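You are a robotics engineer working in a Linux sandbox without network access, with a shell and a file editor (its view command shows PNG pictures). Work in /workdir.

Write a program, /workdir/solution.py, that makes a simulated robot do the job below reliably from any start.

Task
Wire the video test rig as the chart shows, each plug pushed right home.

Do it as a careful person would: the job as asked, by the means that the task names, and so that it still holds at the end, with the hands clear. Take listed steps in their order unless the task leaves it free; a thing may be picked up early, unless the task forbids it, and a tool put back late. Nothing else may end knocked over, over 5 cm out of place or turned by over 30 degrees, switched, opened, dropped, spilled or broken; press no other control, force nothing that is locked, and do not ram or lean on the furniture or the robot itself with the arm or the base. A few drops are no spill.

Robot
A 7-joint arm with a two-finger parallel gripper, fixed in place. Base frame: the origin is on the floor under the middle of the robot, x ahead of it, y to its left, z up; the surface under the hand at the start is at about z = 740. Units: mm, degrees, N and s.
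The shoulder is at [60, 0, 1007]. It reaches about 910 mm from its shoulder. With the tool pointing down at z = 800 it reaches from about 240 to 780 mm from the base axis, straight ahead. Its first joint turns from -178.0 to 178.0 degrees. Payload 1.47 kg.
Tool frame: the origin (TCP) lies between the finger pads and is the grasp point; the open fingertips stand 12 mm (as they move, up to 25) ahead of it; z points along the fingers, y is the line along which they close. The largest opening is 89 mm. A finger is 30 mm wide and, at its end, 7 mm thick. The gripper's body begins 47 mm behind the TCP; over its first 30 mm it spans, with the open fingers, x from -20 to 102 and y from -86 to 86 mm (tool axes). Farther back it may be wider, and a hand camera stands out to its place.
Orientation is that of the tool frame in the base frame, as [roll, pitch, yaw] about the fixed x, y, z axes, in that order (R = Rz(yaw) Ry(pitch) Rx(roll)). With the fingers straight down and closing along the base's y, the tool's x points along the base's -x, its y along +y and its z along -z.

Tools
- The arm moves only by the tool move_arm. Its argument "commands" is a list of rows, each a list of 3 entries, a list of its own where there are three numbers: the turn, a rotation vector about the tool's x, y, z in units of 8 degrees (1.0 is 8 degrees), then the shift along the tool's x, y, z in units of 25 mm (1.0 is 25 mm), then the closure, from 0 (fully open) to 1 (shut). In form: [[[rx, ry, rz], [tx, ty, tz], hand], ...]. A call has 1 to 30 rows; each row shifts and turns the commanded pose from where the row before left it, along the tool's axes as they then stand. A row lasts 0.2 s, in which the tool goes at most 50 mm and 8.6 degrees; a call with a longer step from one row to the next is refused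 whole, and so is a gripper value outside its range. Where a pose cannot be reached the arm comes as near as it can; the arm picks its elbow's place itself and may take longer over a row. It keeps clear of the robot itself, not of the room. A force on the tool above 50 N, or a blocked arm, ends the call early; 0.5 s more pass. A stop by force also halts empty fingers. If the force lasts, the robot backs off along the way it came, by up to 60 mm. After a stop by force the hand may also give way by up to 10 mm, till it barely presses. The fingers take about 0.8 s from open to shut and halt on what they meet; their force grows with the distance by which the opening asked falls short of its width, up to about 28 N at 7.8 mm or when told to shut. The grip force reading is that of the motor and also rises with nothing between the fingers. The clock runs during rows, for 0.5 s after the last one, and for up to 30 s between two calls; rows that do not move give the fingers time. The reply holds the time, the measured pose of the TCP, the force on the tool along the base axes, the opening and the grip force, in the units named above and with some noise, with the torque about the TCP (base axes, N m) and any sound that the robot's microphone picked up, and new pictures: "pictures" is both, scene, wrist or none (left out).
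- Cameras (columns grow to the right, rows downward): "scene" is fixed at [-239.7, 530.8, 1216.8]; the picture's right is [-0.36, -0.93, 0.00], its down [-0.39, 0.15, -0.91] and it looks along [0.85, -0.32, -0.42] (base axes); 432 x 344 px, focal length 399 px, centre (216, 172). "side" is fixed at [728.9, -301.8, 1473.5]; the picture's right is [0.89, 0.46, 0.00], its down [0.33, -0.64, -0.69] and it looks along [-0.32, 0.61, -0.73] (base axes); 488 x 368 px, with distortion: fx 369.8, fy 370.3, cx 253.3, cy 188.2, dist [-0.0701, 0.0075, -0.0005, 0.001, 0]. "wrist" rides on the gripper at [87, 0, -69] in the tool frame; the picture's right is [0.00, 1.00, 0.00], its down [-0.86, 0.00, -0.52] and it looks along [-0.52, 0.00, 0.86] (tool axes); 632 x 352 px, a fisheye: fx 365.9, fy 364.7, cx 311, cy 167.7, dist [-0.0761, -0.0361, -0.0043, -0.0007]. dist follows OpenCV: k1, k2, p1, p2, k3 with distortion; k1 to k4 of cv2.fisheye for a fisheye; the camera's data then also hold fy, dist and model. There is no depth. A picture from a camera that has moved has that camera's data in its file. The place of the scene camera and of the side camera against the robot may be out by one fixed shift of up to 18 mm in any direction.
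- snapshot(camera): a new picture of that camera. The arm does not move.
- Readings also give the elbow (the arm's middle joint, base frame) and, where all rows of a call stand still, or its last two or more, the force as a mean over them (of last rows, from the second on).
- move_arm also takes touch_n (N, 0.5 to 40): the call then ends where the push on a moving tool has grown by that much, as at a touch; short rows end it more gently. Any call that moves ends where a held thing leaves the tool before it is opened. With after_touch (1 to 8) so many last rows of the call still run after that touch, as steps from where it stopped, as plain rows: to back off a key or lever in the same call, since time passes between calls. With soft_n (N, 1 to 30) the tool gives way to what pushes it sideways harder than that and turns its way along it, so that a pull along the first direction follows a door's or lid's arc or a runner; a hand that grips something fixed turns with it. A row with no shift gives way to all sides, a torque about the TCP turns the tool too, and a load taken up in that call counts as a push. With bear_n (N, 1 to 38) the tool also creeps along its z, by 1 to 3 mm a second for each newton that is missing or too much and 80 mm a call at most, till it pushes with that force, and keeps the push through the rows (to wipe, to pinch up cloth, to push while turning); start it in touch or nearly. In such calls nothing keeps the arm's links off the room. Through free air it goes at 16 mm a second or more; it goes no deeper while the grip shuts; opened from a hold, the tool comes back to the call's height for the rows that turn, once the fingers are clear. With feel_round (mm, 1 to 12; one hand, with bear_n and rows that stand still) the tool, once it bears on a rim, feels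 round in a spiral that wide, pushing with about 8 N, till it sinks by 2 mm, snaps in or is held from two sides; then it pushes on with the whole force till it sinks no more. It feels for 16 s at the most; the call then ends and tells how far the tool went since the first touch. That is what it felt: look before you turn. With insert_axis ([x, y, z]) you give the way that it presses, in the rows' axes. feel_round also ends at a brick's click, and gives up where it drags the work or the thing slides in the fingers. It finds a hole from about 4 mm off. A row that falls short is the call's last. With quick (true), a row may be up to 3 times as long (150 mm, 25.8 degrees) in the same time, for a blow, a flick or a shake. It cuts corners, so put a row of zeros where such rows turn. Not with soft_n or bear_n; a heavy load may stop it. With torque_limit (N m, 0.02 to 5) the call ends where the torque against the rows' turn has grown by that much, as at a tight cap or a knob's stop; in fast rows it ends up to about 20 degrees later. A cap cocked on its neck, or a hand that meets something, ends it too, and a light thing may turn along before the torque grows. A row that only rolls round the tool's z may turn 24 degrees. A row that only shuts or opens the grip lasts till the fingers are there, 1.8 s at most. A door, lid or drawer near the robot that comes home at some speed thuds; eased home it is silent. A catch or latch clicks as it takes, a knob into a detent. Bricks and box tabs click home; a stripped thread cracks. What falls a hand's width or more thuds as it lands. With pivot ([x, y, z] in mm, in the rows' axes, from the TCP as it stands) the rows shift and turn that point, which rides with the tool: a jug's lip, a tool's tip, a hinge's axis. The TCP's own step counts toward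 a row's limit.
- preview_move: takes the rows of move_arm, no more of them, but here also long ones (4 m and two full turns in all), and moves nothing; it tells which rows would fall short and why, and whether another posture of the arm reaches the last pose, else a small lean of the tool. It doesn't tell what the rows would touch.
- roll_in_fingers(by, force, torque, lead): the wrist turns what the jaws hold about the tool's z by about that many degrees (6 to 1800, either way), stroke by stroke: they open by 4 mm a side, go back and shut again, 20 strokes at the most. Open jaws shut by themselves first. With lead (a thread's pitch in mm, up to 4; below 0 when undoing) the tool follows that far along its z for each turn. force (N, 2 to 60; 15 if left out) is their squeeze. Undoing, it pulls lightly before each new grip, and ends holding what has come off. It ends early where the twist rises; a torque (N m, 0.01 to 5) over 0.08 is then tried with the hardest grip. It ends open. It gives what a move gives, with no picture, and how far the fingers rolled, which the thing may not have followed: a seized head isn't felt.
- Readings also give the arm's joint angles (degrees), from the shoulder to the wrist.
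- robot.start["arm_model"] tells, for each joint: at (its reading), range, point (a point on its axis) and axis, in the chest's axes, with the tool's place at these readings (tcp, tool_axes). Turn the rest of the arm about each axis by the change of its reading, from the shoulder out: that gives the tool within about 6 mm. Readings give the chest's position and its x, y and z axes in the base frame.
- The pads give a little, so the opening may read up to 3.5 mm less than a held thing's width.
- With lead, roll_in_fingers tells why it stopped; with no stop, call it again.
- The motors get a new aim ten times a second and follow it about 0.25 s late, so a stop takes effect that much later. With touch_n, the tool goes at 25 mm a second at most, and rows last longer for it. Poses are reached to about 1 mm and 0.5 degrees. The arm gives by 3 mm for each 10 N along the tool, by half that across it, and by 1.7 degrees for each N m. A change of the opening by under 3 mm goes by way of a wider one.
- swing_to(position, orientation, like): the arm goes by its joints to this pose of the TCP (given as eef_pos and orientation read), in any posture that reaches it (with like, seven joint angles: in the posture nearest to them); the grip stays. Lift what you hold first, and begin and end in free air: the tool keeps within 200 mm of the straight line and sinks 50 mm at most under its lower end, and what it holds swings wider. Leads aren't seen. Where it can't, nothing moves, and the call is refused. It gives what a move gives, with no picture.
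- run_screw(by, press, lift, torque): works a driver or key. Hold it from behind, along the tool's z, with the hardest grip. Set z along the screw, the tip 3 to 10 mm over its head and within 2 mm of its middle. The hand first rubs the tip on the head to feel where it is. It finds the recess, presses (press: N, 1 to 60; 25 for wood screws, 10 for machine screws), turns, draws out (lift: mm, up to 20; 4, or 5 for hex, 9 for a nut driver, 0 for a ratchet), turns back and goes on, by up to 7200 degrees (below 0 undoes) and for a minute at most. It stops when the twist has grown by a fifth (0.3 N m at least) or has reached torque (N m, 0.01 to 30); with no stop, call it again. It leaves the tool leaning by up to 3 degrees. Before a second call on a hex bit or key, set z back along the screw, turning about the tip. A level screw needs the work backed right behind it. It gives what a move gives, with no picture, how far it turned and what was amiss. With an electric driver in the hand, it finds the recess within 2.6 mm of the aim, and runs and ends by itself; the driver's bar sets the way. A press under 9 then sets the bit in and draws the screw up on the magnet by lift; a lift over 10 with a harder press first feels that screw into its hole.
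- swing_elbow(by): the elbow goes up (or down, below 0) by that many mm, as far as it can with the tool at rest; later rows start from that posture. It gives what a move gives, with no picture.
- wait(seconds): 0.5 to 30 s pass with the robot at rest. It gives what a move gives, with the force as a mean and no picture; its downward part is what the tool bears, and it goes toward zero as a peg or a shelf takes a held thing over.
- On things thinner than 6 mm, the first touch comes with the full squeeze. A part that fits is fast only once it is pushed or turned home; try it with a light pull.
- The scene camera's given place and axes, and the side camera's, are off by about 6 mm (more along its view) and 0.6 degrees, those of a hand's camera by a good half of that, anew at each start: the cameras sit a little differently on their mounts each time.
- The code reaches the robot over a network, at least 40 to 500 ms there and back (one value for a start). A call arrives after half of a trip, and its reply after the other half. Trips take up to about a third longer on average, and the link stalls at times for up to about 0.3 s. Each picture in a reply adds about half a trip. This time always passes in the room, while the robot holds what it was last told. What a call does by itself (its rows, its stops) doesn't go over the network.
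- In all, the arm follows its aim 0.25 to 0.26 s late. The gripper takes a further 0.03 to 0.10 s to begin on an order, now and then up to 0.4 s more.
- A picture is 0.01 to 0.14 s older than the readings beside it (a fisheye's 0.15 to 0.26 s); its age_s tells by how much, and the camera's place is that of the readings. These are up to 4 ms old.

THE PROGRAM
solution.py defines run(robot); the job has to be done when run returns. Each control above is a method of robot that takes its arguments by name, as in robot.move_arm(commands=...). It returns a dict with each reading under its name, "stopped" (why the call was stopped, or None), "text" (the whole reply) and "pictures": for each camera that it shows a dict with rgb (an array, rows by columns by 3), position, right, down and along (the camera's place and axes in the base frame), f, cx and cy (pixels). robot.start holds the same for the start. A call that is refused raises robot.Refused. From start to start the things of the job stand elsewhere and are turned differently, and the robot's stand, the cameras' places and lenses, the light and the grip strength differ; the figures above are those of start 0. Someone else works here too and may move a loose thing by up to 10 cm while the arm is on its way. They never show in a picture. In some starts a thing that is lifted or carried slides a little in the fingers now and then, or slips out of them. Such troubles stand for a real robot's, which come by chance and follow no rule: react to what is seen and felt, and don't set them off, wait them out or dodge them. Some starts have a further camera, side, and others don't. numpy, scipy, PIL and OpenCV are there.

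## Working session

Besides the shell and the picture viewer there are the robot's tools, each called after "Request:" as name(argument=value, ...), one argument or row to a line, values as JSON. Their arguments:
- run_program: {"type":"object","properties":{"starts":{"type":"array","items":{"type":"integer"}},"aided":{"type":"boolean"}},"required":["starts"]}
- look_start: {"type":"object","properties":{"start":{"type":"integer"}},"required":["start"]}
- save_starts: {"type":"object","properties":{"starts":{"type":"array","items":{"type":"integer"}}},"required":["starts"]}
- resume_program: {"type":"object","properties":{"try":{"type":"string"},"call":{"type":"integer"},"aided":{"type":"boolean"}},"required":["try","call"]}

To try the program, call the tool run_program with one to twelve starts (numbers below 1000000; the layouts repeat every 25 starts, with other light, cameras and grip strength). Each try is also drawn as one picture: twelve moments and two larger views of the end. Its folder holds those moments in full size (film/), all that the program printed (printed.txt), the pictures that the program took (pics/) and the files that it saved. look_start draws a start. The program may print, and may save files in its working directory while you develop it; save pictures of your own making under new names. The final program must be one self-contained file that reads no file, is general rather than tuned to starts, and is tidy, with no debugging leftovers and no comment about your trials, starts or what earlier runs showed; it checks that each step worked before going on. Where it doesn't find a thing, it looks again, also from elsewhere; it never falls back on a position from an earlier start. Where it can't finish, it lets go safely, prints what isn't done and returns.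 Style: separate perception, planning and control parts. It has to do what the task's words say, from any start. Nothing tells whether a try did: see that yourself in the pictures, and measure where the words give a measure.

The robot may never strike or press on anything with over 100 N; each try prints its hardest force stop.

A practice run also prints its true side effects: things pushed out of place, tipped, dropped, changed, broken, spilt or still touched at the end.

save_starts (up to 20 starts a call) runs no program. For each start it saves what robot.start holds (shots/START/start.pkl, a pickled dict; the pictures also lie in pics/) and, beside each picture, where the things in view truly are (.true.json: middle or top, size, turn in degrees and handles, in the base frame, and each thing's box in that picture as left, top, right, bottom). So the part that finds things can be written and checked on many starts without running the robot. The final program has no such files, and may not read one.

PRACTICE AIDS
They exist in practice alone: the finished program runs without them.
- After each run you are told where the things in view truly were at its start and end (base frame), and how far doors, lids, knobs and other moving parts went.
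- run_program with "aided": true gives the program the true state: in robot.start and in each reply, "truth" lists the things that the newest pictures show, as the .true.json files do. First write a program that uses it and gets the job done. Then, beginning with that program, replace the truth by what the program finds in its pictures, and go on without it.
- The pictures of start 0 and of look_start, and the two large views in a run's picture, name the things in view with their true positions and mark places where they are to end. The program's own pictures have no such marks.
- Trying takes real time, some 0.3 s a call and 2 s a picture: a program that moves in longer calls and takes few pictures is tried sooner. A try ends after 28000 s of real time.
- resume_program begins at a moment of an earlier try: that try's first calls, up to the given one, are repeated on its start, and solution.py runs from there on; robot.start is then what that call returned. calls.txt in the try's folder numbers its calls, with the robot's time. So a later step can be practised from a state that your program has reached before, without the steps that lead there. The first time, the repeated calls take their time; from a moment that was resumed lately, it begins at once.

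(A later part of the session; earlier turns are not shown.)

```bash
cd /workdir && cat src/d_plan.py src/g_job.py
```

```text
# =============================================================================
# Planning: which plug goes where, and when
# =============================================================================

def assign_sockets(leads, wiring):
    """The socket for each plug, so that as little as possible is carried or pulled out again."""
    def effort(plug, socket):
        if plug.colour != SOCKET_COLOURS[socket]:
            return np.inf
        return np.sum((plug.centre - seated_plug(socket).centre) ** 2) + 1e6 * (plug.socket not in (None, socket))

    def total(moves):
        return sum(effort(*move) for move in moves)

    def fitted(lead, line):
        return min((list(zip(lead.plugs, ends)) for ends in (line, line[::-1])), key=total)

    return dict(min((sum(map(fitted, leads, lines), []) for lines in itertools.permutations(wiring)), key=total))


def hanging_cable(first, second):
    """Roughly how a cable comes to lie between two plugs, seen from above."""
    t = np.linspace(0, 1, round(CABLE_LENGTH / CABLE_STEP))[:, None]
    a, b, out_a, out_b = first.tail[:2], second.tail[:2], -first.heading[:2], -second.heading[:2]
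    bulge = np.arange(10.0, 300.0, 10.0)[:, None, None]
    curves = ((1 - t) ** 2 * ((1 + 2 * t) * a + 3 * t * bulge * out_a)
              + t ** 2 * ((3 - 2 * t) * b + 3 * (1 - t) * bulge * out_b))
    lengths = np.linalg.norm(np.diff(curves, axis=1), axis=-1).sum(1)
    return curves[np.abs(lengths - CABLE_LENGTH).argmin()]


def order_costs(leads, sockets):
    """For each loose plug: how much will lie in the fingers' way in all, at best, if it goes in next."""
    loose = frozenset(plug for plug in sockets if plug.socket is None)

    @cache
    def cover(plug, lead, moved):
        if moved:
            ends = [seated_plug(sockets[end]) if end in moved else end for end in lead.plugs]
            lead = Lead(lead.plugs, hanging_cable(*ends))
        cable = lead.cable_from(plug)[20:] if plug in lead.plugs else lead.cable
        distance = np.linalg.norm(cable[:, :2] - plug.centre[:2], axis=1).min()
        # A cable can be pushed aside, but a seated plug cannot.
        fences = [np.linalg.norm((seated_plug(sockets[end]).centre - plug.centre)[:2]) for end in moved]
        return np.exp(-(distance / (35.0 if moved else 18.0)) ** 2) + 15 * np.exp(-(np.array(fences) / 42) ** 2).sum()

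    @cache
    def cost(plug, done):
        now = sum(cover(plug, lead, done.intersection(lead.plugs)) for lead in leads)
        waiting = len(done) * np.interp(plug.centre[1], [-160, -80, -40], [0.0, 0.05, 0.3])
        return now + waiting + min((cost(other, done | {plug}) for other in loose - done - {plug}), default=0.0)

    return {plug: cost(plug, frozenset()) for plug in sockets if plug in loose}


# =============================================================================
# Planning: where the fingers go
# =============================================================================

PLUG_TILT, CABLE_TILT = 25.0, 12.0

# How far ahead of a grasp and to its left the fingers may come down, to sweep cables aside on their way to it.
ENTRIES = grid(np.arange(0, 41, 8), np.arange(-24, 25, 4), [0]).reshape(-1, 3)


@dataclass
class Grasp:
    """A pose of the tool, the opening and the entry to come down with, and how clear of things that is."""
    pose: Pose
    opening: float
    entry: tuple = (0.0, 0.0, 0.0)
    room: float = 0.0

    def offset(self, steps):
        """The shift for so many mm ahead, to the left and up."""
        return level_pose(0, 0, 0, azimuth_of(self.pose.axes[:, 0])).apply(steps)


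def lead_of(plug, leads):
    return next(lead for lead in leads if plug in lead.plugs)


def clutter(leads, plug, own_steps):
    """All that lies about, as balls, but for this plug and the first steps of its cable."""
    cables = [lead.cable_from(plug)[own_steps:] if plug in lead.plugs else lead.cable for lead in leads]
    others = [other for lead in leads for other in lead.plugs if other is not plug]
    return np.concatenate([*map(cable_balls, cables), plug_balls(*others)])


def finger_room(pose, opening, balls, entries):
    """For each entry, how far the balls keep from fingers that come straight down there; negative if they meet."""
    heel = pose.apply([-FINGER_HALF_WIDTH, 0, fingertip_reach(opening)])
    x, y, z = np.moveaxis(level_pose(*heel, azimuth_of(pose.axes[:, 0])).local(balls[:, :3]) - entries[:, None], -1, 0)
    sin, cos = pose.axes[2, 0], -pose.axes[2, 2]
    beside = np.abs(y) - opening / 2 - FINGER_THICKNESS - 0.5 - 0.2 * np.maximum(z - 10, 0)
    below, behind, ahead = x * sin - z * cos, -x * cos - z * sin, x - 2 * FINGER_HALF_WIDTH * cos
    return (np.max([beside, below + 1.5, behind, ahead], 0) - balls[:, 3]).min(1, initial=np.inf)


def clear_of_rig(pose, opening, shifts=(0, 0, 0)):
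    """Whether the fingers, the gripper's body and the camera keep off the rig, after each of the shifts."""
    fingers = grid([-15, 0, 15], np.linspace(-1, 1, 5) * (opening / 2 + 9), [0, 25])
    body = grid([-20, 0, 25], np.linspace(-86, 86, 11), [-47])
    camera = grid(np.linspace(25, 102, 6), np.linspace(-60, 60, 8), [-47])
    points = pose.apply(np.concatenate([part.reshape(-1, 3) for part in (fingers, body, camera)]))
    points = (points + np.array(shifts)[..., None, :])[..., None, :]
    return ~((points > RIG_BOXES[:, 0]) & (points < RIG_BOXES[:, 1])).all(-1).any((-1, -2))


def close_up_poses(plug):
    """Poses of the open hand for pictures of a plug from both sides and from above."""
    above = hold_pose(replace(plug, pitch=0.0)).shifted(75 * UP)
    across = np.linspace(-110, 110, 11)[:, None] * above.axes[:, 1]
    while not clear_of_rig(above, FULL_OPENING, across + [0, 15, -15]).all():
        above = above.shifted(10 * UP)
    return [above.shifted(across[0]), above.shifted(across[-1]), above]


class Surroundings:
    """What stands in the way of fingers that reach for a plug or for the first steps of its cable."""

    def __init__(self, plug, leads, own_steps):
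        balls = clutter(leads, plug, own_steps)
        balls = balls[np.linalg.norm(balls[:, :2] - plug.centre[:2], axis=1) < 80 + CABLE_STEP * own_steps]
        high = balls[:, 2] > plug.centre[2] + 12
        self.overhead, self.low = balls[high], balls[~high]
        self.fixed = plug_balls(*[other for lead in leads for other in lead.plugs if other.socket is not None])

    def way_in(self, pose, opening):
        """The grasp at this pose with its best entry, and its merit."""
        def room(balls, entries):
            return finger_room(pose, opening, balls, entries)

        grasp, in_line = Grasp(pose, opening), ENTRIES * [1, 0, 0]
        rooms = np.minimum(room(self.overhead, ENTRIES), room(self.low, in_line))
        for stage in (ENTRIES, in_line, np.zeros((1, 3))):
            clear = (room(self.fixed, stage) > 1.0) & clear_of_rig(pose, opening, grasp.offset(stage))
            rooms = np.where(clear, rooms, -np.inf)
        merits = np.minimum(rooms, 2.5) - np.abs(ENTRIES) @ [0.11, 0.05, 0]
        best = merits.argmax()
        return merits[best], replace(grasp, entry=ENTRIES[best], room=rooms[best])


def hold_pose(plug, ahead=0.0, aside=0.0, raised=0.0):
    """The tool's pose to hold a plug with its nose ahead of the fingertips and its underside below them."""
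    axes = tool_axes(0.0, PLUG_TILT)
    toe, heel = (axes @ [x, 0, fingertip_reach(PLUG_WIDTH)] for x in (FINGER_HALF_WIDTH, -FINGER_HALF_WIDTH))
    origin = [PLUG_LENGTH / 2 - 4.0 + ahead - toe[0], aside, 2.0 + raised - PLUG_WIDTH / 2 - heel[2]]
    return plug.pose @ Pose(np.array(origin), axes)


def plan_grasp(plug, leads):
    """The best grasp of a loose plug that will do to push it into a socket."""
    in_line = np.abs(plug.pose.local(lead_of(plug, leads).cable_from(plug)[:7])[:, 1]) < 12
    surroundings = Surroundings(plug, leads, max(in_line.sum(), 3))
    options = []
    for ahead, raised, (opening, aside) in itertools.product(
            (0, -3), (0, 1.5), ((24, 0), (21, 1.5), (21, -1.5), (18, 0))):
        merit, grasp = surroundings.way_in(hold_pose(plug, ahead, aside, raised), opening)
        options.append((merit + 0.4 * ahead - 0.6 * raised + 0.15 * opening, grasp))
    return max(options, key=lambda option: option[0])[1]


def plan_tugs(plug, leads):
    """Grasps of a plug at any angle, or of the cable just behind it, that will do to draw it along; best first."""
    cable = lead_of(plug, leads).cable_from(plug)[:18]
    surroundings = Surroundings(plug, leads, len(cable))
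    own = np.concatenate([plug_balls(plug), cable_balls(cable)])
    options = []
    for point, azimuth, tilt in itertools.product((plug.centre, plug.centre - 9 * plug.heading, *cable[1:12:2]),
                                                  range(-90, 270, 15), (CABLE_TILT, PLUG_TILT)):
        heel = [*point[:2], max(point[2] - 6, 0)] - 6 * direction(azimuth)
        x, y, _ = level_pose(*heel, azimuth).local(own[:, :3]).T
        opening = 2 * (np.abs(y) + own[:, 3])[(x > -4) & (x < 33)].max() + 7
        if opening < 60:
            axes = tool_axes(azimuth, tilt)
            pose = Pose(heel - axes @ [-FINGER_HALF_WIDTH, 0, fingertip_reach(0)], axes)
            merit, grasp = surroundings.way_in(pose, opening)
            merit -= 0.08 * opening + 0.06 * np.linalg.norm(point - plug.centre) + 0.015 * abs(azimuth - INWARD)
            options.append((merit, grasp))
    return [grasp for merit, grasp in sorted(options, key=lambda option: -option[0]) if merit > -np.inf]


def way_out(plug, grasp, leads):
    """The shift after which a held plug can rise without hooking a cable."""
    aside = grasp.offset([0, grasp.entry[1], 0])
    x, y, z = plug.pose.shifted(aside).local(clutter(leads, plug, 7)[:, :3]).T
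    length = PLUG_LENGTH / 2 + PIN_LENGTH[plug.colour] + 5
    over_pin = (x > 8) & (x < length) & (np.abs(y) < 8) & (z > 0)
    return aside - (length + 3 - x[over_pin]).max(initial=0.0) * direction(plug.azimuth)


def free_spot(plug, near, leads):
    """Where to leave a plug so that it is easy to take again."""
    lead = lead_of(plug, leads)
    middle = np.clip(near[0], SOCKET_X[0], SOCKET_X[-1])
    spots = grid(middle + np.arange(-50, 51, 10), np.arange(-190, -99, 10), [PLUG_WIDTH / 2]).reshape(-1, 3)
    others = cKDTree(clutter(leads, plug, len(lead.cable) // 2)[:, :2])
    room = np.min([others.query(spots[:, :2] + [0, along])[0] for along in (-15, 0, 15)], 0)
    stretch = np.maximum(np.linalg.norm(spots - lead.mate_of(plug).centre, axis=1) - 240, 0)
    return spots[(np.minimum(room, 22) - 0.12 * np.linalg.norm(spots - near, axis=1) - 0.2 * stretch).argmax()]


# =============================================================================
# The job
# =============================================================================

# Places of the hand camera in the rig's frame, each with the tool's azimuth and tilt.
OVERVIEW = ([225, -130, 330], INWARD, 38)
CALIBRATION_SPOTS = (([225, -80, 230], 90, 22), ([230, -110, 230], 165, 12), ([30, -110, 230], 165, 12),
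                     ([20, -150, 300], 75, 36), ([220, -110, 230], 15, 12), ([420, -110, 230], 15, 12),
                     ([430, -150, 300], 105, 36))
CHART_SPOTS = (([225, 0, 450], 90, 54), ([100, 0, 450], 90, 52), ([350, 0, 450], 90, 52), ([225, 80, 470], 90, 58),
               ([225, -60, 450], 90, 56))
SURVEY_SPOTS = ([([x, -50, 310], INWARD, 18) for x in (20, 225, 430)]
                + [([x, -170, 330], INWARD, 24) for x in (470, 310, 140, -20)])
SEARCH_SPOTS = (([-80, -110, 300], 70, 24), ([120, -110, 260], 110, 20), ([225, -240, 330], 90, 15),
                ([340, -110, 260], 70, 20), ([520, -110, 300], 110, 24))


def locate_rig(arm):
    """Find the rig, calibrate the hand camera on it and make its frame the arm's working frame."""
    bearing = likely_bearing(arm.room_views())
    for aside, radius in itertools.product((0, -25, 25, -55, 55), (440, 360, 520)):
        eye = [*SHOULDER[:2], BENCH_Z + 420] + radius * direction(bearing + aside)
        arm.swing(viewpoint(eye, bearing + aside, 40))
        rig = find_rig(arm.view())
        if rig is None:
            continue
        views = [arm.look(rig @ viewpoint(*OVERVIEW))]
        rig = find_rig(views[0])
        if rig is None:
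            continue
        views += [arm.look(rig @ viewpoint(*spot)) for spot in CALIBRATION_SPOTS]
        rig, seat, misfit = calibrate(rig, arm.camera_seat, views)
        print("DBG rig", rig.origin, azimuth_of(rig.axes[:, 1]), seat.origin, misfit)
        if misfit < 0.4:
            arm.frame, arm.camera_seat = rig, seat
            NOTES.append(("cal", rig, seat))  # DBG
            return
    raise Trouble("the rig was not found")


def study_chart(arm):
    for spot in CHART_SPOTS:
        wiring = read_chart(arm.look(viewpoint(*spot)))
        if wiring:
            return wiring
    raise Trouble("the chart could not be read")


def show(plug):  # DBG
    return "%s %s az %.1f p %.1f" % ("RY"[plug.colour], plug.centre.round(1), plug.azimuth, plug.pitch)  # DBG


class Wiring:
    """Surveys the bench and does the next useful thing, until the rig is wired as the chart says."""

    MAX_STEPS = 20

    def __init__(self, arm, lines):
        self.arm, self.lines = arm, lines
        self.trackers = [LeadTracker(RED), LeadTracker(YELLOW)]
        self.leads = []
        self.sockets = {}         # by plug: the socket that it belongs in
        self.gaps = {}            # by filled socket: how far its plug stands out
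        self.misread = Counter()  # by socket: how far a plug seems to stand out there when it is home
        self.tries = Counter()    # by socket: how often its plug has been reached for

    def survey(self):
        """Look at all leads and find the socket for each plug."""
        arm = self.arm
        arm.set_opening(FULL_OPENING)
        if arm.is_contorted():
            arm.move(viewpoint(*OVERVIEW))
            arm.swing(viewpoint(*SURVEY_SPOTS[1]))
        for spots in (SURVEY_SPOTS, (*SEARCH_SPOTS, *SURVEY_SPOTS), (*SEARCH_SPOTS, *SURVEY_SPOTS)):
            views = [arm.look(viewpoint(*spot)) for spot in spots]
            bench = BenchMap(views)
            found = [tracker.find_leads(bench) for tracker in self.trackers]
            NOTES.append(("survey", now(), len(views), found))  # DBG
            if None not in found:
                break
        else:
            raise Trouble("not all plugs are to be seen")
        self.leads = sum(found, [])
        self.sockets = assign_sockets(self.leads, self.lines)
        self.gaps = {plug.socket: seating_gap(views, plug.socket) for plug in self.sockets if plug.socket is not None}
        print("DBG gaps", " ".join("%d:%.1f" % item for item in sorted(self.gaps.items())))

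    def open_sockets(self):
        """The sockets that do not yet have the right plug right home."""
        done = [socket for plug, socket in self.sockets.items()
                if plug.socket == socket and self.gaps[socket] - self.misread[socket] < HOME_GAP]
        return [socket for socket in range(len(SOCKETS)) if socket not in done]

    def look_closely(self, plug):
        """Make a loose plug's pose exact, from pictures taken close to it."""
        views = [self.arm.look(pose) for pose in close_up_poses(plug)]
        for view in views:
            view.hide(clutter(self.leads, plug, 4), 1.5)
        seen, _ = fit_plug(plug, views, (3, 3, 4, 6, 10))
        shown = fit_plug(seen, views[-1:], (0.3, 0.3, 0.1, 0.5, 0.1))[1]
        print("DBG close", show(seen), round(shown, 2))
        if shown < 0.65 or np.linalg.norm(seen.centre[:2] - plug.centre[:2]) > 5:
            raise Trouble("the plug is no longer where it was seen")
        seen = rested(seen)
        plug.centre, plug.azimuth, plug.pitch = seen.centre, seen.azimuth, seen.pitch

    def plug_in(self, plug):
        arm, socket = self.arm, self.sockets[plug]
        print("DBG plug_in", show(plug), "->", socket)
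        self.look_closely(plug)
        grasp = plan_grasp(plug, self.leads)
        print("DBG grasp", plug.pose.local(grasp.pose.origin) - plug.pose.local(hold_pose(plug).origin), grasp.opening, grasp.entry, round(grasp.room, 1), way_out(plug, grasp, self.leads))
        if grasp.room == -np.inf:
            raise Trouble("there is no room for the fingers")
        come_down(arm, grasp)
        hold = take(arm, plug)
        try:
            arrived = carry(hold, seated_plug(socket, PIN_LENGTH[plug.colour] + 18), way_out(plug, grasp, self.leads))
            print("DBG carried", hold.slide(), arm.opening, arm.force)
            if np.abs(hold.slide()).min() > 2.0:
                raise Trouble("the plug has slid in the fingers")
            if not arrived:
                raise Trouble("the plug could not be carried all the way")
            insert(hold, socket)
        except Trouble:
            if arm.opening > CABLE_RADIUS:
                lay_down(hold, free_spot(plug, hold.plug.centre, self.leads))
            raise
        finally:
            self.trackers[plug.colour].note_move(plug, hold.plug)

    def take_seated(self, socket):
        plug = seated_plug(socket, max(self.gaps[socket], 0.0))
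        self.arm.move(hold_pose(plug).shifted(120 * UP))
        come_down(self.arm, Grasp(hold_pose(plug, ahead=-1.0, raised=-3.0), 24.0))
        return take(self.arm, plug)

    def push_again(self, socket):
        print("DBG push_again", socket)
        hold = self.take_seated(socket)
        was_home = seating_gap([self.arm.view()], socket) < HOME_GAP
        if push_home(hold, socket) and was_home:
            self.misread[socket] = min(self.gaps[socket], HOME_GAP) - HOME_GAP / 2

    def unplug(self, plug):
        print("DBG unplug", plug.socket)
        hold = self.take_seated(plug.socket)
        lay_down(hold, free_spot(plug, plug.centre, self.leads))
        self.trackers[plug.colour].note_move(plug, hold.plug)

    def draw_out(self, plug):
        """Draw a plug that cannot be taken where it lies into the open; each time by another grasp."""
        print("DBG draw_out", show(plug))
        spot = free_spot(plug, plug.centre, self.leads)
        for grasp in plan_tugs(plug, self.leads)[2 * (self.tries[self.sockets[plug]] - 1):][:30]:
            if self.arm.reaches(grasp.pose.shifted(150 * UP), grasp.pose):
                print("DBG tug", plug.pose.local(grasp.pose.origin), round(azimuth_of(grasp.pose.axes[:, 0])), round(grasp.opening), grasp.entry, round(grasp.room, 1), spot)
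                return tug(self.arm, grasp, plug, spot)
        raise Trouble("a plug is out of reach")

    def can_take(self, plug):
        grasp = plan_grasp(plug, self.leads)
        return grasp.room > -2.0 and self.arm.reaches(grasp.pose.shifted(75 * UP), grasp.pose)

    def fetch_next(self):
        """Plug in the loose plug that is best taken now, or draw it out first."""
        costs = order_costs(self.leads, self.sockets)
        easy = {plug: self.can_take(plug) for plug in sorted(costs, key=costs.get)[:3]}
        plug = min(easy, key=lambda plug: costs[plug] + 0.3 * self.tries[self.sockets[plug]] - 0.7 * easy[plug])
        self.tries[self.sockets[plug]] += 1
        if easy[plug] and self.tries[self.sockets[plug]] % 3:
            self.plug_in(plug)
        else:
            self.draw_out(plug)

    def take_step(self):
        misplaced = [plug for plug, socket in self.sockets.items() if plug.socket not in (None, socket)]
        proud = [socket for socket in self.open_sockets() if socket in self.gaps]
        try:
            if misplaced:
                self.unplug(misplaced[0])
            elif proud:
                self.push_again(proud[0])
            else:
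                self.fetch_next()
        except Trouble as trouble:
            print(f"Looking again: {trouble}.")
        let_go(self.arm)

    def finish(self):
        self.survey()
        for _ in range(self.MAX_STEPS):
            if not self.open_sockets():
                return
            self.take_step()
            self.survey()


def run(robot):
    arm, job = Arm(robot), None
    try:
        locate_rig(arm)
        job = Wiring(arm, study_chart(arm))
        job.finish()
    except (Trouble, robot.Refused) as trouble:
        print(f"Stopped: {trouble}.")
    left = job.open_sockets() if job else range(len(SOCKETS))
    if left:
        print("Not done: " + ", ".join(SOCKET_NAMES[socket] for socket in left) + ".")
    else:
        print("The rig is wired as the chart shows, with every plug home.")
```

```bash
cd /workdir && cat src/f_control.py; cat dev/recorder.py; cat dev/ed.py
```

```text
# =============================================================================
# Control: the arm
# =============================================================================

class Trouble(Exception):
    """A step did not go as it should."""


class Arm:
    """Moves the tool through poses given in a working frame, and takes pictures in that frame."""

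    MAX_ROWS, SETTLING_ROWS = 30, 6
    TURN_UNIT, SHIFT_UNIT = 8.0, 25.0

    def __init__(self, robot):
        self.robot = robot
        self.frame = nudge(np.zeros(6))
        self.reply = robot.start
        self.aim = self._measured()
        self.camera_seat = self.aim.inverse() @ View(robot.start["pictures"]["wrist"]).pose
        self.closure = float(np.clip(1 - self.opening / FULL_OPENING, 0, 1))

    def _measured(self):
        axes = Rotation.from_euler("xyz", self.reply["orientation"], degrees=True).as_matrix()
        return Pose(np.array(self.reply["eef_pos"], float), axes)

    @property
    def pose(self):
        return self.frame.inverse() @ self._measured()

    @property
    def opening(self):
        return self.reply["opening"]

    @property
    def force(self):
        return np.array(self.reply.get("mean force", self.reply["wrist_force"])) @ self.frame.axes

    def heard(self, sound):
        return any(line.startswith("heard") and sound in line for line in self.reply["text"].splitlines())

    def _rest(self, count):
        return [[[0, 0, 0], [0, 0, 0], self.closure]] * count

    def _rows(self, poses, step, turn_step=TURN_UNIT):
        """Rows that lead from the commanded pose through the poses in straight lines."""
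        rows, here = [], self.aim
        for pose in poses:
            leg = here.inverse() @ self.frame @ pose
            spin = leg.spin
            count = int(np.ceil(max(np.linalg.norm(leg.origin) / step, np.linalg.norm(spin) / turn_step, 1)))
            for k in range(count):
                shift = leg.origin @ turn(spin * k / count) / count
                rows.append([(spin / count / self.TURN_UNIT).tolist(), (shift / self.SHIFT_UNIT).tolist(),
                             self.closure])
            here = self.frame @ pose
        return rows

    def _send(self, rows, **options):
        """One call of move_arm; tells whether all its rows ran as asked."""
        try:
            self.reply = self.robot.move_arm(commands=rows, **options)
        except self.robot.Refused as refusal:
            raise Trouble(f"a move was refused ({refusal})") from refusal
        done = not self.reply["stopped"] and "out of reach" not in self.reply["text"]
        if not done:
            self.aim = self._measured()
        return done

    def _correct_aim(self, share):
        """Put this share of the tool's lag in free air down to an error in the commanded pose."""
        lag = self.aim.inverse() @ self._measured()
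        self.aim = self.aim @ nudge(share * np.concatenate([lag.origin, lag.spin]))

    def distance_to(self, pose):
        return float(np.linalg.norm(self.pose.origin - pose.origin))

    def reaches(self, *poses):
        return "short" not in self.robot.preview_move(commands=self._rows(poses, 100.0, 30.0))["text"]

    def move(self, *poses, step=40.0, picture=False, **options):
        """Go through the poses, by step at most in a row; tells whether the tool got there."""
        rows = self._rows(poses, step) + self._rest(self.SETTLING_ROWS if picture else 0)
        while len(rows) > self.MAX_ROWS:
            if not self._send(rows[:self.MAX_ROWS - 5], **options):
                return False
            rows = rows[self.MAX_ROWS - 5:]
        if not self._send(rows, pictures="wrist" if picture else "none", **options):
            return False
        self.aim = self.frame @ poses[-1]
        return True

    def move_exactly(self, *poses, **options):
        """Like move, and then make up for the last mm or two that the arm leaves."""
        arrived = self.move(*poses, **options)
        for _ in range(3):
            if arrived and self.distance_to(poses[-1]) > 0.9:
                self._correct_aim(0.9)
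                arrived = self.move(poses[-1], **options)
        return arrived

    def swing(self, pose):
        """Go to a pose high over the bench by the joints, ending with the elbow up."""
        target = self.frame @ pose
        bearing = float(azimuth_of(target.origin - SHOULDER))
        roll = float(wrap(bearing - azimuth_of(target.axes[:, 0])))
        orientation = Rotation.from_matrix(target.axes).as_euler("xyz", degrees=True)
        try:
            self.reply = self.robot.swing_to(position=target.origin.tolist(), orientation=orientation.tolist(),
                                             like=[bearing, 0, 0, 110, 0, 55, roll])
        except self.robot.Refused:
            return self.move(pose)
        self.aim = self._measured()
        return not self.reply["stopped"]

    def is_contorted(self):
        """Whether the arm has drifted far from the posture with the elbow up."""
        joints = self.reply["joint angles"]
        return abs(joints[2]) > 50 or abs(joints[4]) > 80 or joints[5] < 0

    def set_opening(self, opening):
        self.closure = float(np.clip(1 - opening / FULL_OPENING, 0, 1))
        self._send(self._rest(1))

    def view(self):
        """The hand camera's picture from where the tool stands."""
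        if "wrist" not in self.reply["pictures"]:
            self._send(self._rest(self.SETTLING_ROWS), pictures="wrist")
        view = View(self.reply["pictures"]["wrist"])
        view.mount(self.pose, self.camera_seat, self.opening)
        return view

    def look(self, pose):
        """A picture from this pose in free air, or from as near to it as the arm gets."""
        if not self.move(pose, picture=True) and not self.reply["stopped"] and pose.origin[2] > 180:
            self.swing(pose)
        self._correct_aim(0.25)
        return self.view()

    def room_views(self):
        """New pictures of the fixed cameras, in the base frame."""
        names = [name for name in self.robot.start["pictures"] if name != "wrist"]
        return [View(self.robot.snapshot(camera=name)["pictures"][name]) for name in names]


# =============================================================================
# Control: handling plugs
# =============================================================================

CARRY_HEIGHT = 62.0
PROBE_FORCE, PUSH_FORCE = 9.0, 24.0
HOME_GAP = 1.1

# Where the pin is tried round a socket's middle (to the right, up), in order.
PROBES = ((0, 0), (0, 2), (0, -2), (0, 4), (1.8, 1), (-1.8, 1), (1.8, -1), (-1.8, -1), (0, -4), (0, 6),
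          (1.8, 3), (-1.8, 3), (1.8, -3), (-1.8, -3), (0, -6))


class Hold:
    """A plug between the fingers, which shut on it here."""

    def __init__(self, arm, plug):
        arm.set_opening(0)
        view, tool = arm.view(), arm.pose
        if abs(arm.opening - PLUG_WIDTH) > 1.6:
            raise Trouble(f"the fingers shut to {arm.opening:.1f} mm, which is not a plug's width")
        centre = tool.apply(tool.local(plug.centre) * [1, 0, 1])
        plug = replace(plug, centre=centre, azimuth=azimuth_of(tool.axes[:, 0]))
        self.arm, self.ends = arm, end_shifts(view, plug)
        print("DBG hold", arm.opening, self.ends, arm.force)
        along = min(self.ends, key=abs)
        self.ends -= along
        self.taken = replace(plug, centre=centre + along * plug.heading)
        self.in_tool = tool.inverse() @ self.taken.pose

    @property
    def plug(self):
        return self.taken.placed(self.arm.pose @ self.in_tool)

    def tool_for(self, plug):
        """The tool's pose that brings the held plug to this one's place."""
        return plug.pose @ self.in_tool.inverse()

    def check_grip(self):
        if abs(self.arm.opening - PLUG_WIDTH) > 2.0:
            raise Trouble("the plug has slipped out of the fingers")

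    def slide(self):
        """How far the plug's rear and front edge have moved in the picture since it was taken."""
        self.check_grip()
        return end_shifts(self.arm.view(), self.plug) - self.ends


def take(arm, plug):
    """Shut the fingers on a plug, and shift the grip if the plug turns out to lie farther ahead or back."""
    hold = Hold(arm, plug)
    ahead = (hold.taken.centre - plug.centre) @ plug.heading
    if abs(ahead) < 2.5:
        return hold
    arm.set_opening(PLUG_WIDTH + 6)
    arm.move_exactly(arm.pose.shifted(ahead * plug.heading), step=3, touch_n=4)
    return Hold(arm, hold.taken)


def come_down(arm, grasp):
    """Lower the open fingers at the grasp's entry, and slide them gently to the grasp from there."""
    ahead, aside, _ = grasp.entry

    def at(*steps):
        return grasp.pose.shifted(grasp.offset(steps))

    arm.set_opening(grasp.opening)
    height = max(arm.pose.origin[2] - grasp.pose.origin[2], 55)
    arm.move(at(ahead, aside, height), at(ahead, aside, 50), step=20)
    if arm.move_exactly(at(ahead, aside, 14), at(ahead, 0, 14), step=5, touch_n=5):
        arm.move_exactly(at(ahead, 0, 1.5), grasp.pose, step=3, touch_n=4)
    print("DBG down", arm.pose.origin - grasp.pose.origin, bool(arm.reply["stopped"]), arm.force)
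    if arm.distance_to(grasp.pose) > 2.8:
        raise Trouble(f"the fingers stopped {arm.distance_to(grasp.pose):.0f} mm short of their place")


def carry(hold, target, first_shift=(0, 0, 0)):
    """Lift the held plug over the other leads and bring it down to the target; tells whether it got there."""
    arm, rise = hold.arm, CARRY_HEIGHT - hold.plug.centre[2]
    free, end = arm.pose.shifted(first_shift), hold.tool_for(target)
    return (arm.move(arm.pose.shifted(2 * UP), free.shifted(5 * UP), free.shifted(15 * UP), step=8)
            and arm.move(free.shifted(rise * UP), end.shifted((CARRY_HEIGHT - target.centre[2]) * UP), end,
                         step=15, picture=True))


def probe(hold, socket, right, up):
    """Try the pin lightly at this offset from the socket's middle; tells whether it went in."""
    arm, pin = hold.arm, PIN_LENGTH[SOCKET_COLOURS[socket]]
    outside, inside = (hold.tool_for(seated_plug(socket, gap)).shifted([right, 0, up]) for gap in (pin + 3, 3))
    arm.move_exactly(arm.pose.shifted([0, outside.origin[1] - arm.pose.origin[1], 0]), outside, step=8)
    arm.move(inside, step=1.2, touch_n=PROBE_FORCE)
    slid = hold.slide()[0]
    print("DBG probe", right, up, hold.plug.nose - SOCKET_PLACES[socket], arm.force, round(slid, 1))
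    if abs(slid) > 3:
        raise Trouble("the plug has slid in the fingers")
    return hold.plug.tip[1] + slid > 1.8


def push_home(hold, socket):
    """Push a plug whose pin is in its socket, leaning it up and down if it jams; tells whether it is home."""
    arm, start, tip = hold.arm, hold.arm.pose, hold.plug.tip
    # A hole that is felt too high means that the plug droops in the fingers.
    rise = tip[2] - SOCKET_HEIGHT
    droop = np.degrees(rise / np.linalg.norm(tip - hold.plug.centre)) if abs(rise) > 1.5 else 0.0
    for lean in np.copysign(1, rise) * np.array([0, 6, -6, 12, -12]):
        leant = start.turned([droop + lean, 0, 0], tip)
        arm.move(leant)
        arm.move(leant.shifted([0, 8 - hold.plug.nose[1], 1.5]), step=1.0, touch_n=PUSH_FORCE)
        snapped = arm.heard("snap")
        print("DBG push", snapped, hold.plug.nose, arm.force, bool(arm.reply["stopped"]), round(droop + lean))
        if arm.force[1] < -6:
            arm.move(arm.pose.shifted([0, 1.0, 0]))
        gap = seating_gap([arm.view()], socket)
        print("DBG pushed", socket, round(gap, 1), hold.plug.nose, arm.force)
        if gap < (2 * HOME_GAP if snapped else HOME_GAP):
            return True
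        if gap > PIN_LENGTH[SOCKET_COLOURS[socket]] - 2.5:
            break
    return False


def insert(hold, socket):
    """Feel for the socket's hole and push the plug home."""
    jams = 0
    for right, up in PROBES:
        if jams < 2 and probe(hold, socket, right, up):
            if push_home(hold, socket):
                return
            jams += 1
    raise Trouble("the plug did not go into its socket")


def let_go(arm):
    """Open the fingers a little and draw them away upward."""
    if arm.closure == 1.0:
        arm.set_opening(arm.opening + 12)
    away = arm.pose.shifted(-30 * arm.pose.axes[:, 2])
    arm.move(away, away.shifted(max(170 - away.origin[2], 0) * UP), step=20)


def lay_down(hold, spot):
    """Take the held plug away from the rig and set it on the bench."""
    arm, lying = hold.arm, Plug(hold.plug.colour, spot, INWARD)
    if hold.plug.tip[1] > -15:
        arm.move(arm.pose.shifted([0, -15 - hold.plug.tip[1], 0]), step=3)
    carry(hold, replace(lying, centre=spot + 25 * UP))
    arm.move(arm.pose.shifted((spot[2] - hold.plug.centre[2]) * UP), step=3, touch_n=4)


def tug(arm, grasp, plug, spot):
    """Pinch a plug or its cable, draw the plug over the bench to the spot and turn it towards the rig."""
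    arm.move(grasp.pose.shifted(150 * UP))
    come_down(arm, grasp)
    arm.set_opening(0)
    print("DBG pinch", arm.opening, arm.pose.origin - grasp.pose.origin, arm.force)
    if arm.opening < CABLE_RADIUS / 2:
        raise Trouble("the fingers shut on nothing")
    lifted = grasp.pose.shifted(5 * UP)
    moved = lifted.shifted((spot - plug.centre) * [1, 1, 0])
    turned = moved.turned(np.clip(wrap(INWARD - plug.azimuth), -70, 70) * UP, spot)
    end = turned if clear_of_rig(turned, arm.opening) and arm.reaches(moved, turned) else moved
    arm.move(lifted, moved, end, end.shifted(-3 * UP), step=5, touch_n=5)




# ---- development recorder (not part of the final program) ----
_run = run
NOTES = []
log = []
np.set_printoptions(suppress=True, precision=2, linewidth=200)
def now(): return len(log) - 1
def run(robot):
    import pickle, contextlib, traceback, sys
    del log[:], NOTES[:]; log.append(("start", {}, robot.start))
    class Proxy:
        start = robot.start
        Refused = robot.Refused
        def __getattr__(self, name):
            def call(**kw):
                try:
                    r = getattr(robot, name)(**kw)
                except robot.Refused as e:
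                    log.append((name, kw, {"refused": str(e)})); raise
                log.append((name, kw, r)); return r
            return call
    class Out:
        def __init__(s): s.f = open("out.txt", "w"); s.new = True; s.last = ""
        def write(s, t):
            if s.new and t.strip(): s.f.write("[%d] " % (len(log) - 1)); s.last = ""
            s.f.write(t); s.last += t; s.new = t.endswith("\n")
        def flush(s): s.f.flush()
    out = Out()
    try:
        with contextlib.redirect_stdout(out):
            _run(Proxy())
    finally:
        out.flush()
        def plain(o):
            if isinstance(o, (list, tuple)): return type(o)(plain(x) for x in o)
            if hasattr(o, "__dataclass_fields__"): return {"_": type(o).__name__, **{k: plain(getattr(o, k)) for k in o.__dataclass_fields__}}
            return o
        for n, kw, r in log:
            for p in r.get("pictures", {}).values():
                p["rgb"] = cv2.imencode(".jpg", np.ascontiguousarray(p["rgb"][..., ::-1]), [cv2.IMWRITE_JPEG_QUALITY, 96, cv2.IMWRITE_JPEG_SAMPLING_FACTOR, cv2.IMWRITE_JPEG_SAMPLING_FACTOR_444])[1]
        pickle.dump(log, open("log.pkl", "wb"))
        pickle.dump(plain(NOTES), open("notes.pkl", "wb"))
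        print(out.last[:200])
def sub(p,*pairs):
    p='/workdir/src/'+p; s=open(p).read()
    for a,b in pairs:
        assert s.count(a)==1,(p,a,s.count(a)); s=s.replace(a,b)
    open(p,'w').write(s)
```

```bash
cd /workdir/dev && ls ../runs | tail -20; grep -n "" ../runs/013_start116/out.txt | sed -n 1,200p | awk -F'[][]' '$2>=320 && $2<=400' | cut -c1-220; cat calls.py; cat pv.py
```

```text
010_start9
011_start10
011_start11
012_start10
012_start11
012_start12
012_start4
012_start5
012_start7
013_start114
013_start115
013_start116
013_start117
013_start118
013_start119
013_start120
013_start121
013_start122
013_start123
013_start124
109:[320] DBG pushed 8 0.1 [410.15  -0.67  40.  ] [-0.98 -2.38 -0.51]
110:[330] DBG trace 0 [9, 13, 12] margin 90
111:[330] DBG trace 1 [8, 8] margin 124
112:[330] DBG gaps 0:0.3 1:0.2 2:0.2 3:0.3 5:-0.1 6:-0.2 7:0.3 8:0.4 9:0.1
113:[331] DBG plug_in Y [ 230.8 -158.1    7.4] az 98.0 p -3.5 -> 4
114:[334] DBG close Y [ 230.9 -158.1    6.5] az 98.1 p -2.8 0.97
115:[334] DBG grasp [0.  1.5 0. ] 21 [16.  0.  0.] 1.8 [0. 0. 0.]
116:[338] DBG down [-1.66 16.11  4.24] True [-0.35  0.21  1.6 ]
117:[338] Looking again: the fingers stopped 17 mm short of their place.
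118:[347] DBG trace 0 [13, 9, 14] margin 80
119:[347] DBG trace 1 [8, 8] margin 119
120:[347] DBG gaps 0:0.3 1:0.1 2:0.2 3:0.4 5:0.0 6:0.0 7:0.2 8:0.3 9:-0.1
121:[348] DBG plug_in Y [ 224.6 -162.3    7.2] az 159.0 p -2.8 -> 4
122:[351] DBG close Y [ 225.  -162.6    6.2] az 158.6 p -1.4 0.96
123:[351] DBG grasp [0. 0. 0.] 24 [16.  0.  0.] -0.1 [0. 0. 0.]
124:[357] DBG down [-0.19  0.21  0.74] False [-2.97  2.4   6.7 ]
125:[359] DBG hold 13.0 [9.3 9.6] [-2.94 -2.49  7.69]
126:[363] DBG hold 13.4 [0.7 3. ] [-1.48 -3.41  7.9 ]
127:[365] DBG carried [ -0.1 -13.9] 12.6 [ 0.16  0.08 -0.37]
128:[369] DBG probe 0 0 [ 0.11 -3.52  0.3 ] [-0.04 -0.04 -0.2 ] -0.1
129:[371] DBG push False [189.97   7.44  42.  ] [ 0.64 -0.21 -0.8 ] False 0
130:[372] DBG pushed 4 -7.5 [189.96   7.37  42.1 ] [-0.18  0.03 -0.22]
131:[382] DBG trace 0 [12, 10, 12] margin 95
132:[382] DBG trace 1 [9, 6] margin 101
133:[382] DBG gaps 0:0.7 1:0.3 2:0.4 3:0.6 5:0.3 6:0.4 7:0.4 8:0.7 9:0.1
134:[382] DBG draw_out Y [203.1 -46.3  10.2] az 128.7 p -15.4
135:[383] DBG tug [-8.51  1.94 21.79] 90 44 [0. 0. 0.] 11.8 [ 193.09 -100.      6.5 ]
136:[388] DBG down [-0.45  0.04  0.33] False [-0.42 -0.28 -0.6 ]
137:[389] DBG pinch 13.3 [-0.6   0.18  1.63] [-0.01  0.18  1.45]
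from data import *
import re
R=Run(sys.argv[1])
for a in sys.argv[2:]:
    ks=range(int(a.split('-')[0]),int(a.split('-')[-1])+1)
    for k in ks:
        n,kw,r=R.log[k]
        if 'eef_pos' not in r: print(k,n,str(r.get('text',r))[:200]); continue
        t=R.rig.inverse()@toolpose(r); T=R.truth(k); g=t.apply([5,0,25]); tr=''
        if T and 'wrist' in r['pictures']:
            c,q,az,tl=min(T,key=lambda t:np.linalg.norm(t[1]-g)); tr=f'plug {q.round(1)} {az:.0f} {tl}'
        extra=[l for l in r['text'].split('\n') if re.search('heard|went|reach|short',l)]
        print(k,len(kw.get('commands',[])),*[f'{a}={b}' for a,b in kw.items() if a in('touch_n','bear_n','soft_n')],t.origin.round(1),'az %.1f t %.1f'%(azimuth_of(t.axes[:,0]),np.degrees(np.arcsin(t.axes[2,0]))),'F',(np.array(r.get('mean force',r['wrist_force']))@R.rig.axes).round(1),'o',r['opening'],tr,str(r['stopped'] or '')[:60],' '.join(extra)[:100])
from data import *
# pv.py RUN cols scale crop(x0,y0,x1,y1|all) calls...
R=Run(sys.argv[1]); sc=float(sys.argv[3]); ims=[]
for k in sys.argv[5:]:
    im=R.view(int(k)).rgb.astype(np.uint8)
    if sys.argv[4]!='all': x0,y0,x1,y1=map(int,sys.argv[4].split(',')); im=im[y0:y1,x0:x1]
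    im=cv2.resize(im,None,fx=sc,fy=sc,interpolation=cv2.INTER_CUBIC if sc>1 else cv2.INTER_AREA); cv2.putText(im,k,(4,16),0,.5,(255,0,255),2); ims.append(im)
save('z',mgrid(ims,int(sys.argv[2])))
```

```bash
cd /workdir/dev && python3 calls.py 013_start116 332-339 349-374; python3 pv.py 013_start116 3 1.0 120,20,520,352 334 351 359 363 365 372
```

```text
332 11 [ 123.6 -189.1  108.1] az 97.9 t 25.1 F [ 0.4  0.1 -0.1] o 88.8 plug [ 231.7 -157.6    6.7] 98 88  
333 12 [ 341.8 -157.5  106.4] az 97.9 t 25.1 F [0.1 0.  0.1] o 88.8 plug [ 231.7 -157.6    6.7] 98 88  
334 9 [ 233.2 -172.   107.4] az 97.9 t 25.1 F [-0.2  0.1  0. ] o 88.8 plug [ 231.7 -157.6    6.7] 98 88  
335 1 [ 233.2 -172.   107.4] az 97.9 t 25.1 F [ 0.2 -0.  -0.3] o 20.9   
336 3 [ 229.2 -156.1   80.5] az 97.9 t 25.1 F [ 0.2 -1.1  0.6] o 20.9   
337 9 touch_n=5 [ 229.5 -156.7   44.6] az 97.9 t 25.1 F [0.4 0.6 0. ] o 20.9   
338 11 touch_n=4 [ 229.8 -156.4   35.5] az 97.9 t 25.1 F [-0.4  0.2  1.6] o 21.2  stopped in row 6: the force on the tool changed by as much a 
339 8 [ 232.4 -169.6  168.7] az 97.9 t 25.1 F [ 0.2 -0.9 -0.5] o 20.5   
349 15 [ 198.6 -270.6  127.1] az 158.9 t 25.3 F [-0.1 -0.1 -0.1] o 88.7 plug [ 224.8 -162.     6.7] 159 89  
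350 12 [277.3 -65.7 126.6] az 158.9 t 25.2 F [0.  0.2 0.1] o 88.7 plug [259.7 -14.2  39.7] 90 90  
351 9 [ 237.9 -167.8  127.9] az 158.9 t 25.2 F [ 0.1 -0.3  0. ] o 88.7 plug [ 224.8 -162.     6.7] 159 89  
352 1 [ 237.7 -167.6  127.7] az 158.8 t 24.8 F [ 0.1 -0.1 -0.2] o 23.9   
353 4 [ 222.9 -162.2   81.2] az 158.4 t 24.8 F [ 0.1 -0.3 -0.3] o 23.5   
354 9 touch_n=5 [ 223.9 -161.8   45. ] az 158.3 t 24.8 F [ 0.8 -0.8  0.1] o 23.5   
355 11 touch_n=4 [ 237.6 -166.7   32.1] az 158.4 t 24.9 F [-1.3  1.2  2.2] o 23.5   
356 1 touch_n=4 [ 238.2 -167.2   32.1] az 158.4 t 25.0 F [-2.1  1.1  3.3] o 23.5   
357 1 touch_n=4 [ 238.1 -167.6   32. ] az 159.0 t 25.3 F [-3.   2.4  6.7] o 23.5   
358 1 [ 237.9 -170.1   31.7] az 158.8 t 25.0 F [-3.1 -1.6  7.3] o 13.0   
359 6 [ 237.9 -170.1   31.7] az 158.8 t 25.0 F [-2.9 -2.5  7.7] o 13.0 plug [ 239.  -170.5    6.7] 159 86  
360 1 [ 238.5 -169.9   32.5] az 158.8 t 25.0 F [-0.2  0.9  1.1] o 18.7   
361 3 touch_n=4 [ 237.7 -168.    32. ] az 158.9 t 25.1 F [-0.8 -0.6  5. ] o 19.0  stopped in row 2: the force on the tool changed by as much a 
362 1 [ 237.9 -169.1   31.6] az 159.0 t 25.1 F [-2.3 -2.4  7. ] o 13.4   
363 6 [ 237.8 -169.2   31.6] az 159.0 t 25.1 F [-1.5 -3.4  7.9] o 13.4 plug [ 239.  -169.1    6.7] 159 86  
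364 4 [ 238.  -170.4   44.1] az 159.1 t 25.0 F [-0.4  0.6  0.1] o 13.4   
365 20 [190.7 -72.2  61.4] az 90.0 t 25.1 F [ 0.2  0.1 -0.4] o 12.6 plug [191.1 -73.5  36.7] 90 86  
366 3 [190.6 -55.9  61.2] az 90.1 t 25.1 F [-0.2  0.4  0. ] o 12.6   
367 1 [190.4 -55.9  65.4] az 90.0 t 25.1 F [ 0.2  0.1 -0.1] o 12.6   
368 12 touch_n=9.0 [190.  -41.9  65.4] az 90.0 t 25.1 F [-0.8 -0.5 -0.8] o 12.6   
369 6 [190.  -41.9  65.4] az 90.0 t 25.1 F [-0.  -0.  -0.2] o 12.6 plug [190.4 -43.1  40.7] 90 86  
370 1 [190.  -41.9  65.4] az 90.0 t 25.1 F [ 0.1 -0.6 -0.6] o 12.6   
371 12 touch_n=24.0 [190.  -30.9  67.1] az 90.1 t 25.1 F [ 0.6 -0.2 -0.8] o 12.6   
372 6 [189.9 -31.   67.2] az 90.0 t 25.1 F [-0.2  0.  -0.2] o 12.6 plug [189.7 -32.5  42.7] 90 86  
373 1 [189.9 -31.   67.2] az 90.0 t 25.1 F [0.2 0.2 0.1] o 23.8   
374 6 [189.6 -44.7 170.9] az 90.1 t 25.1 F [-0.1  0.7  1. ] o 23.8   
```

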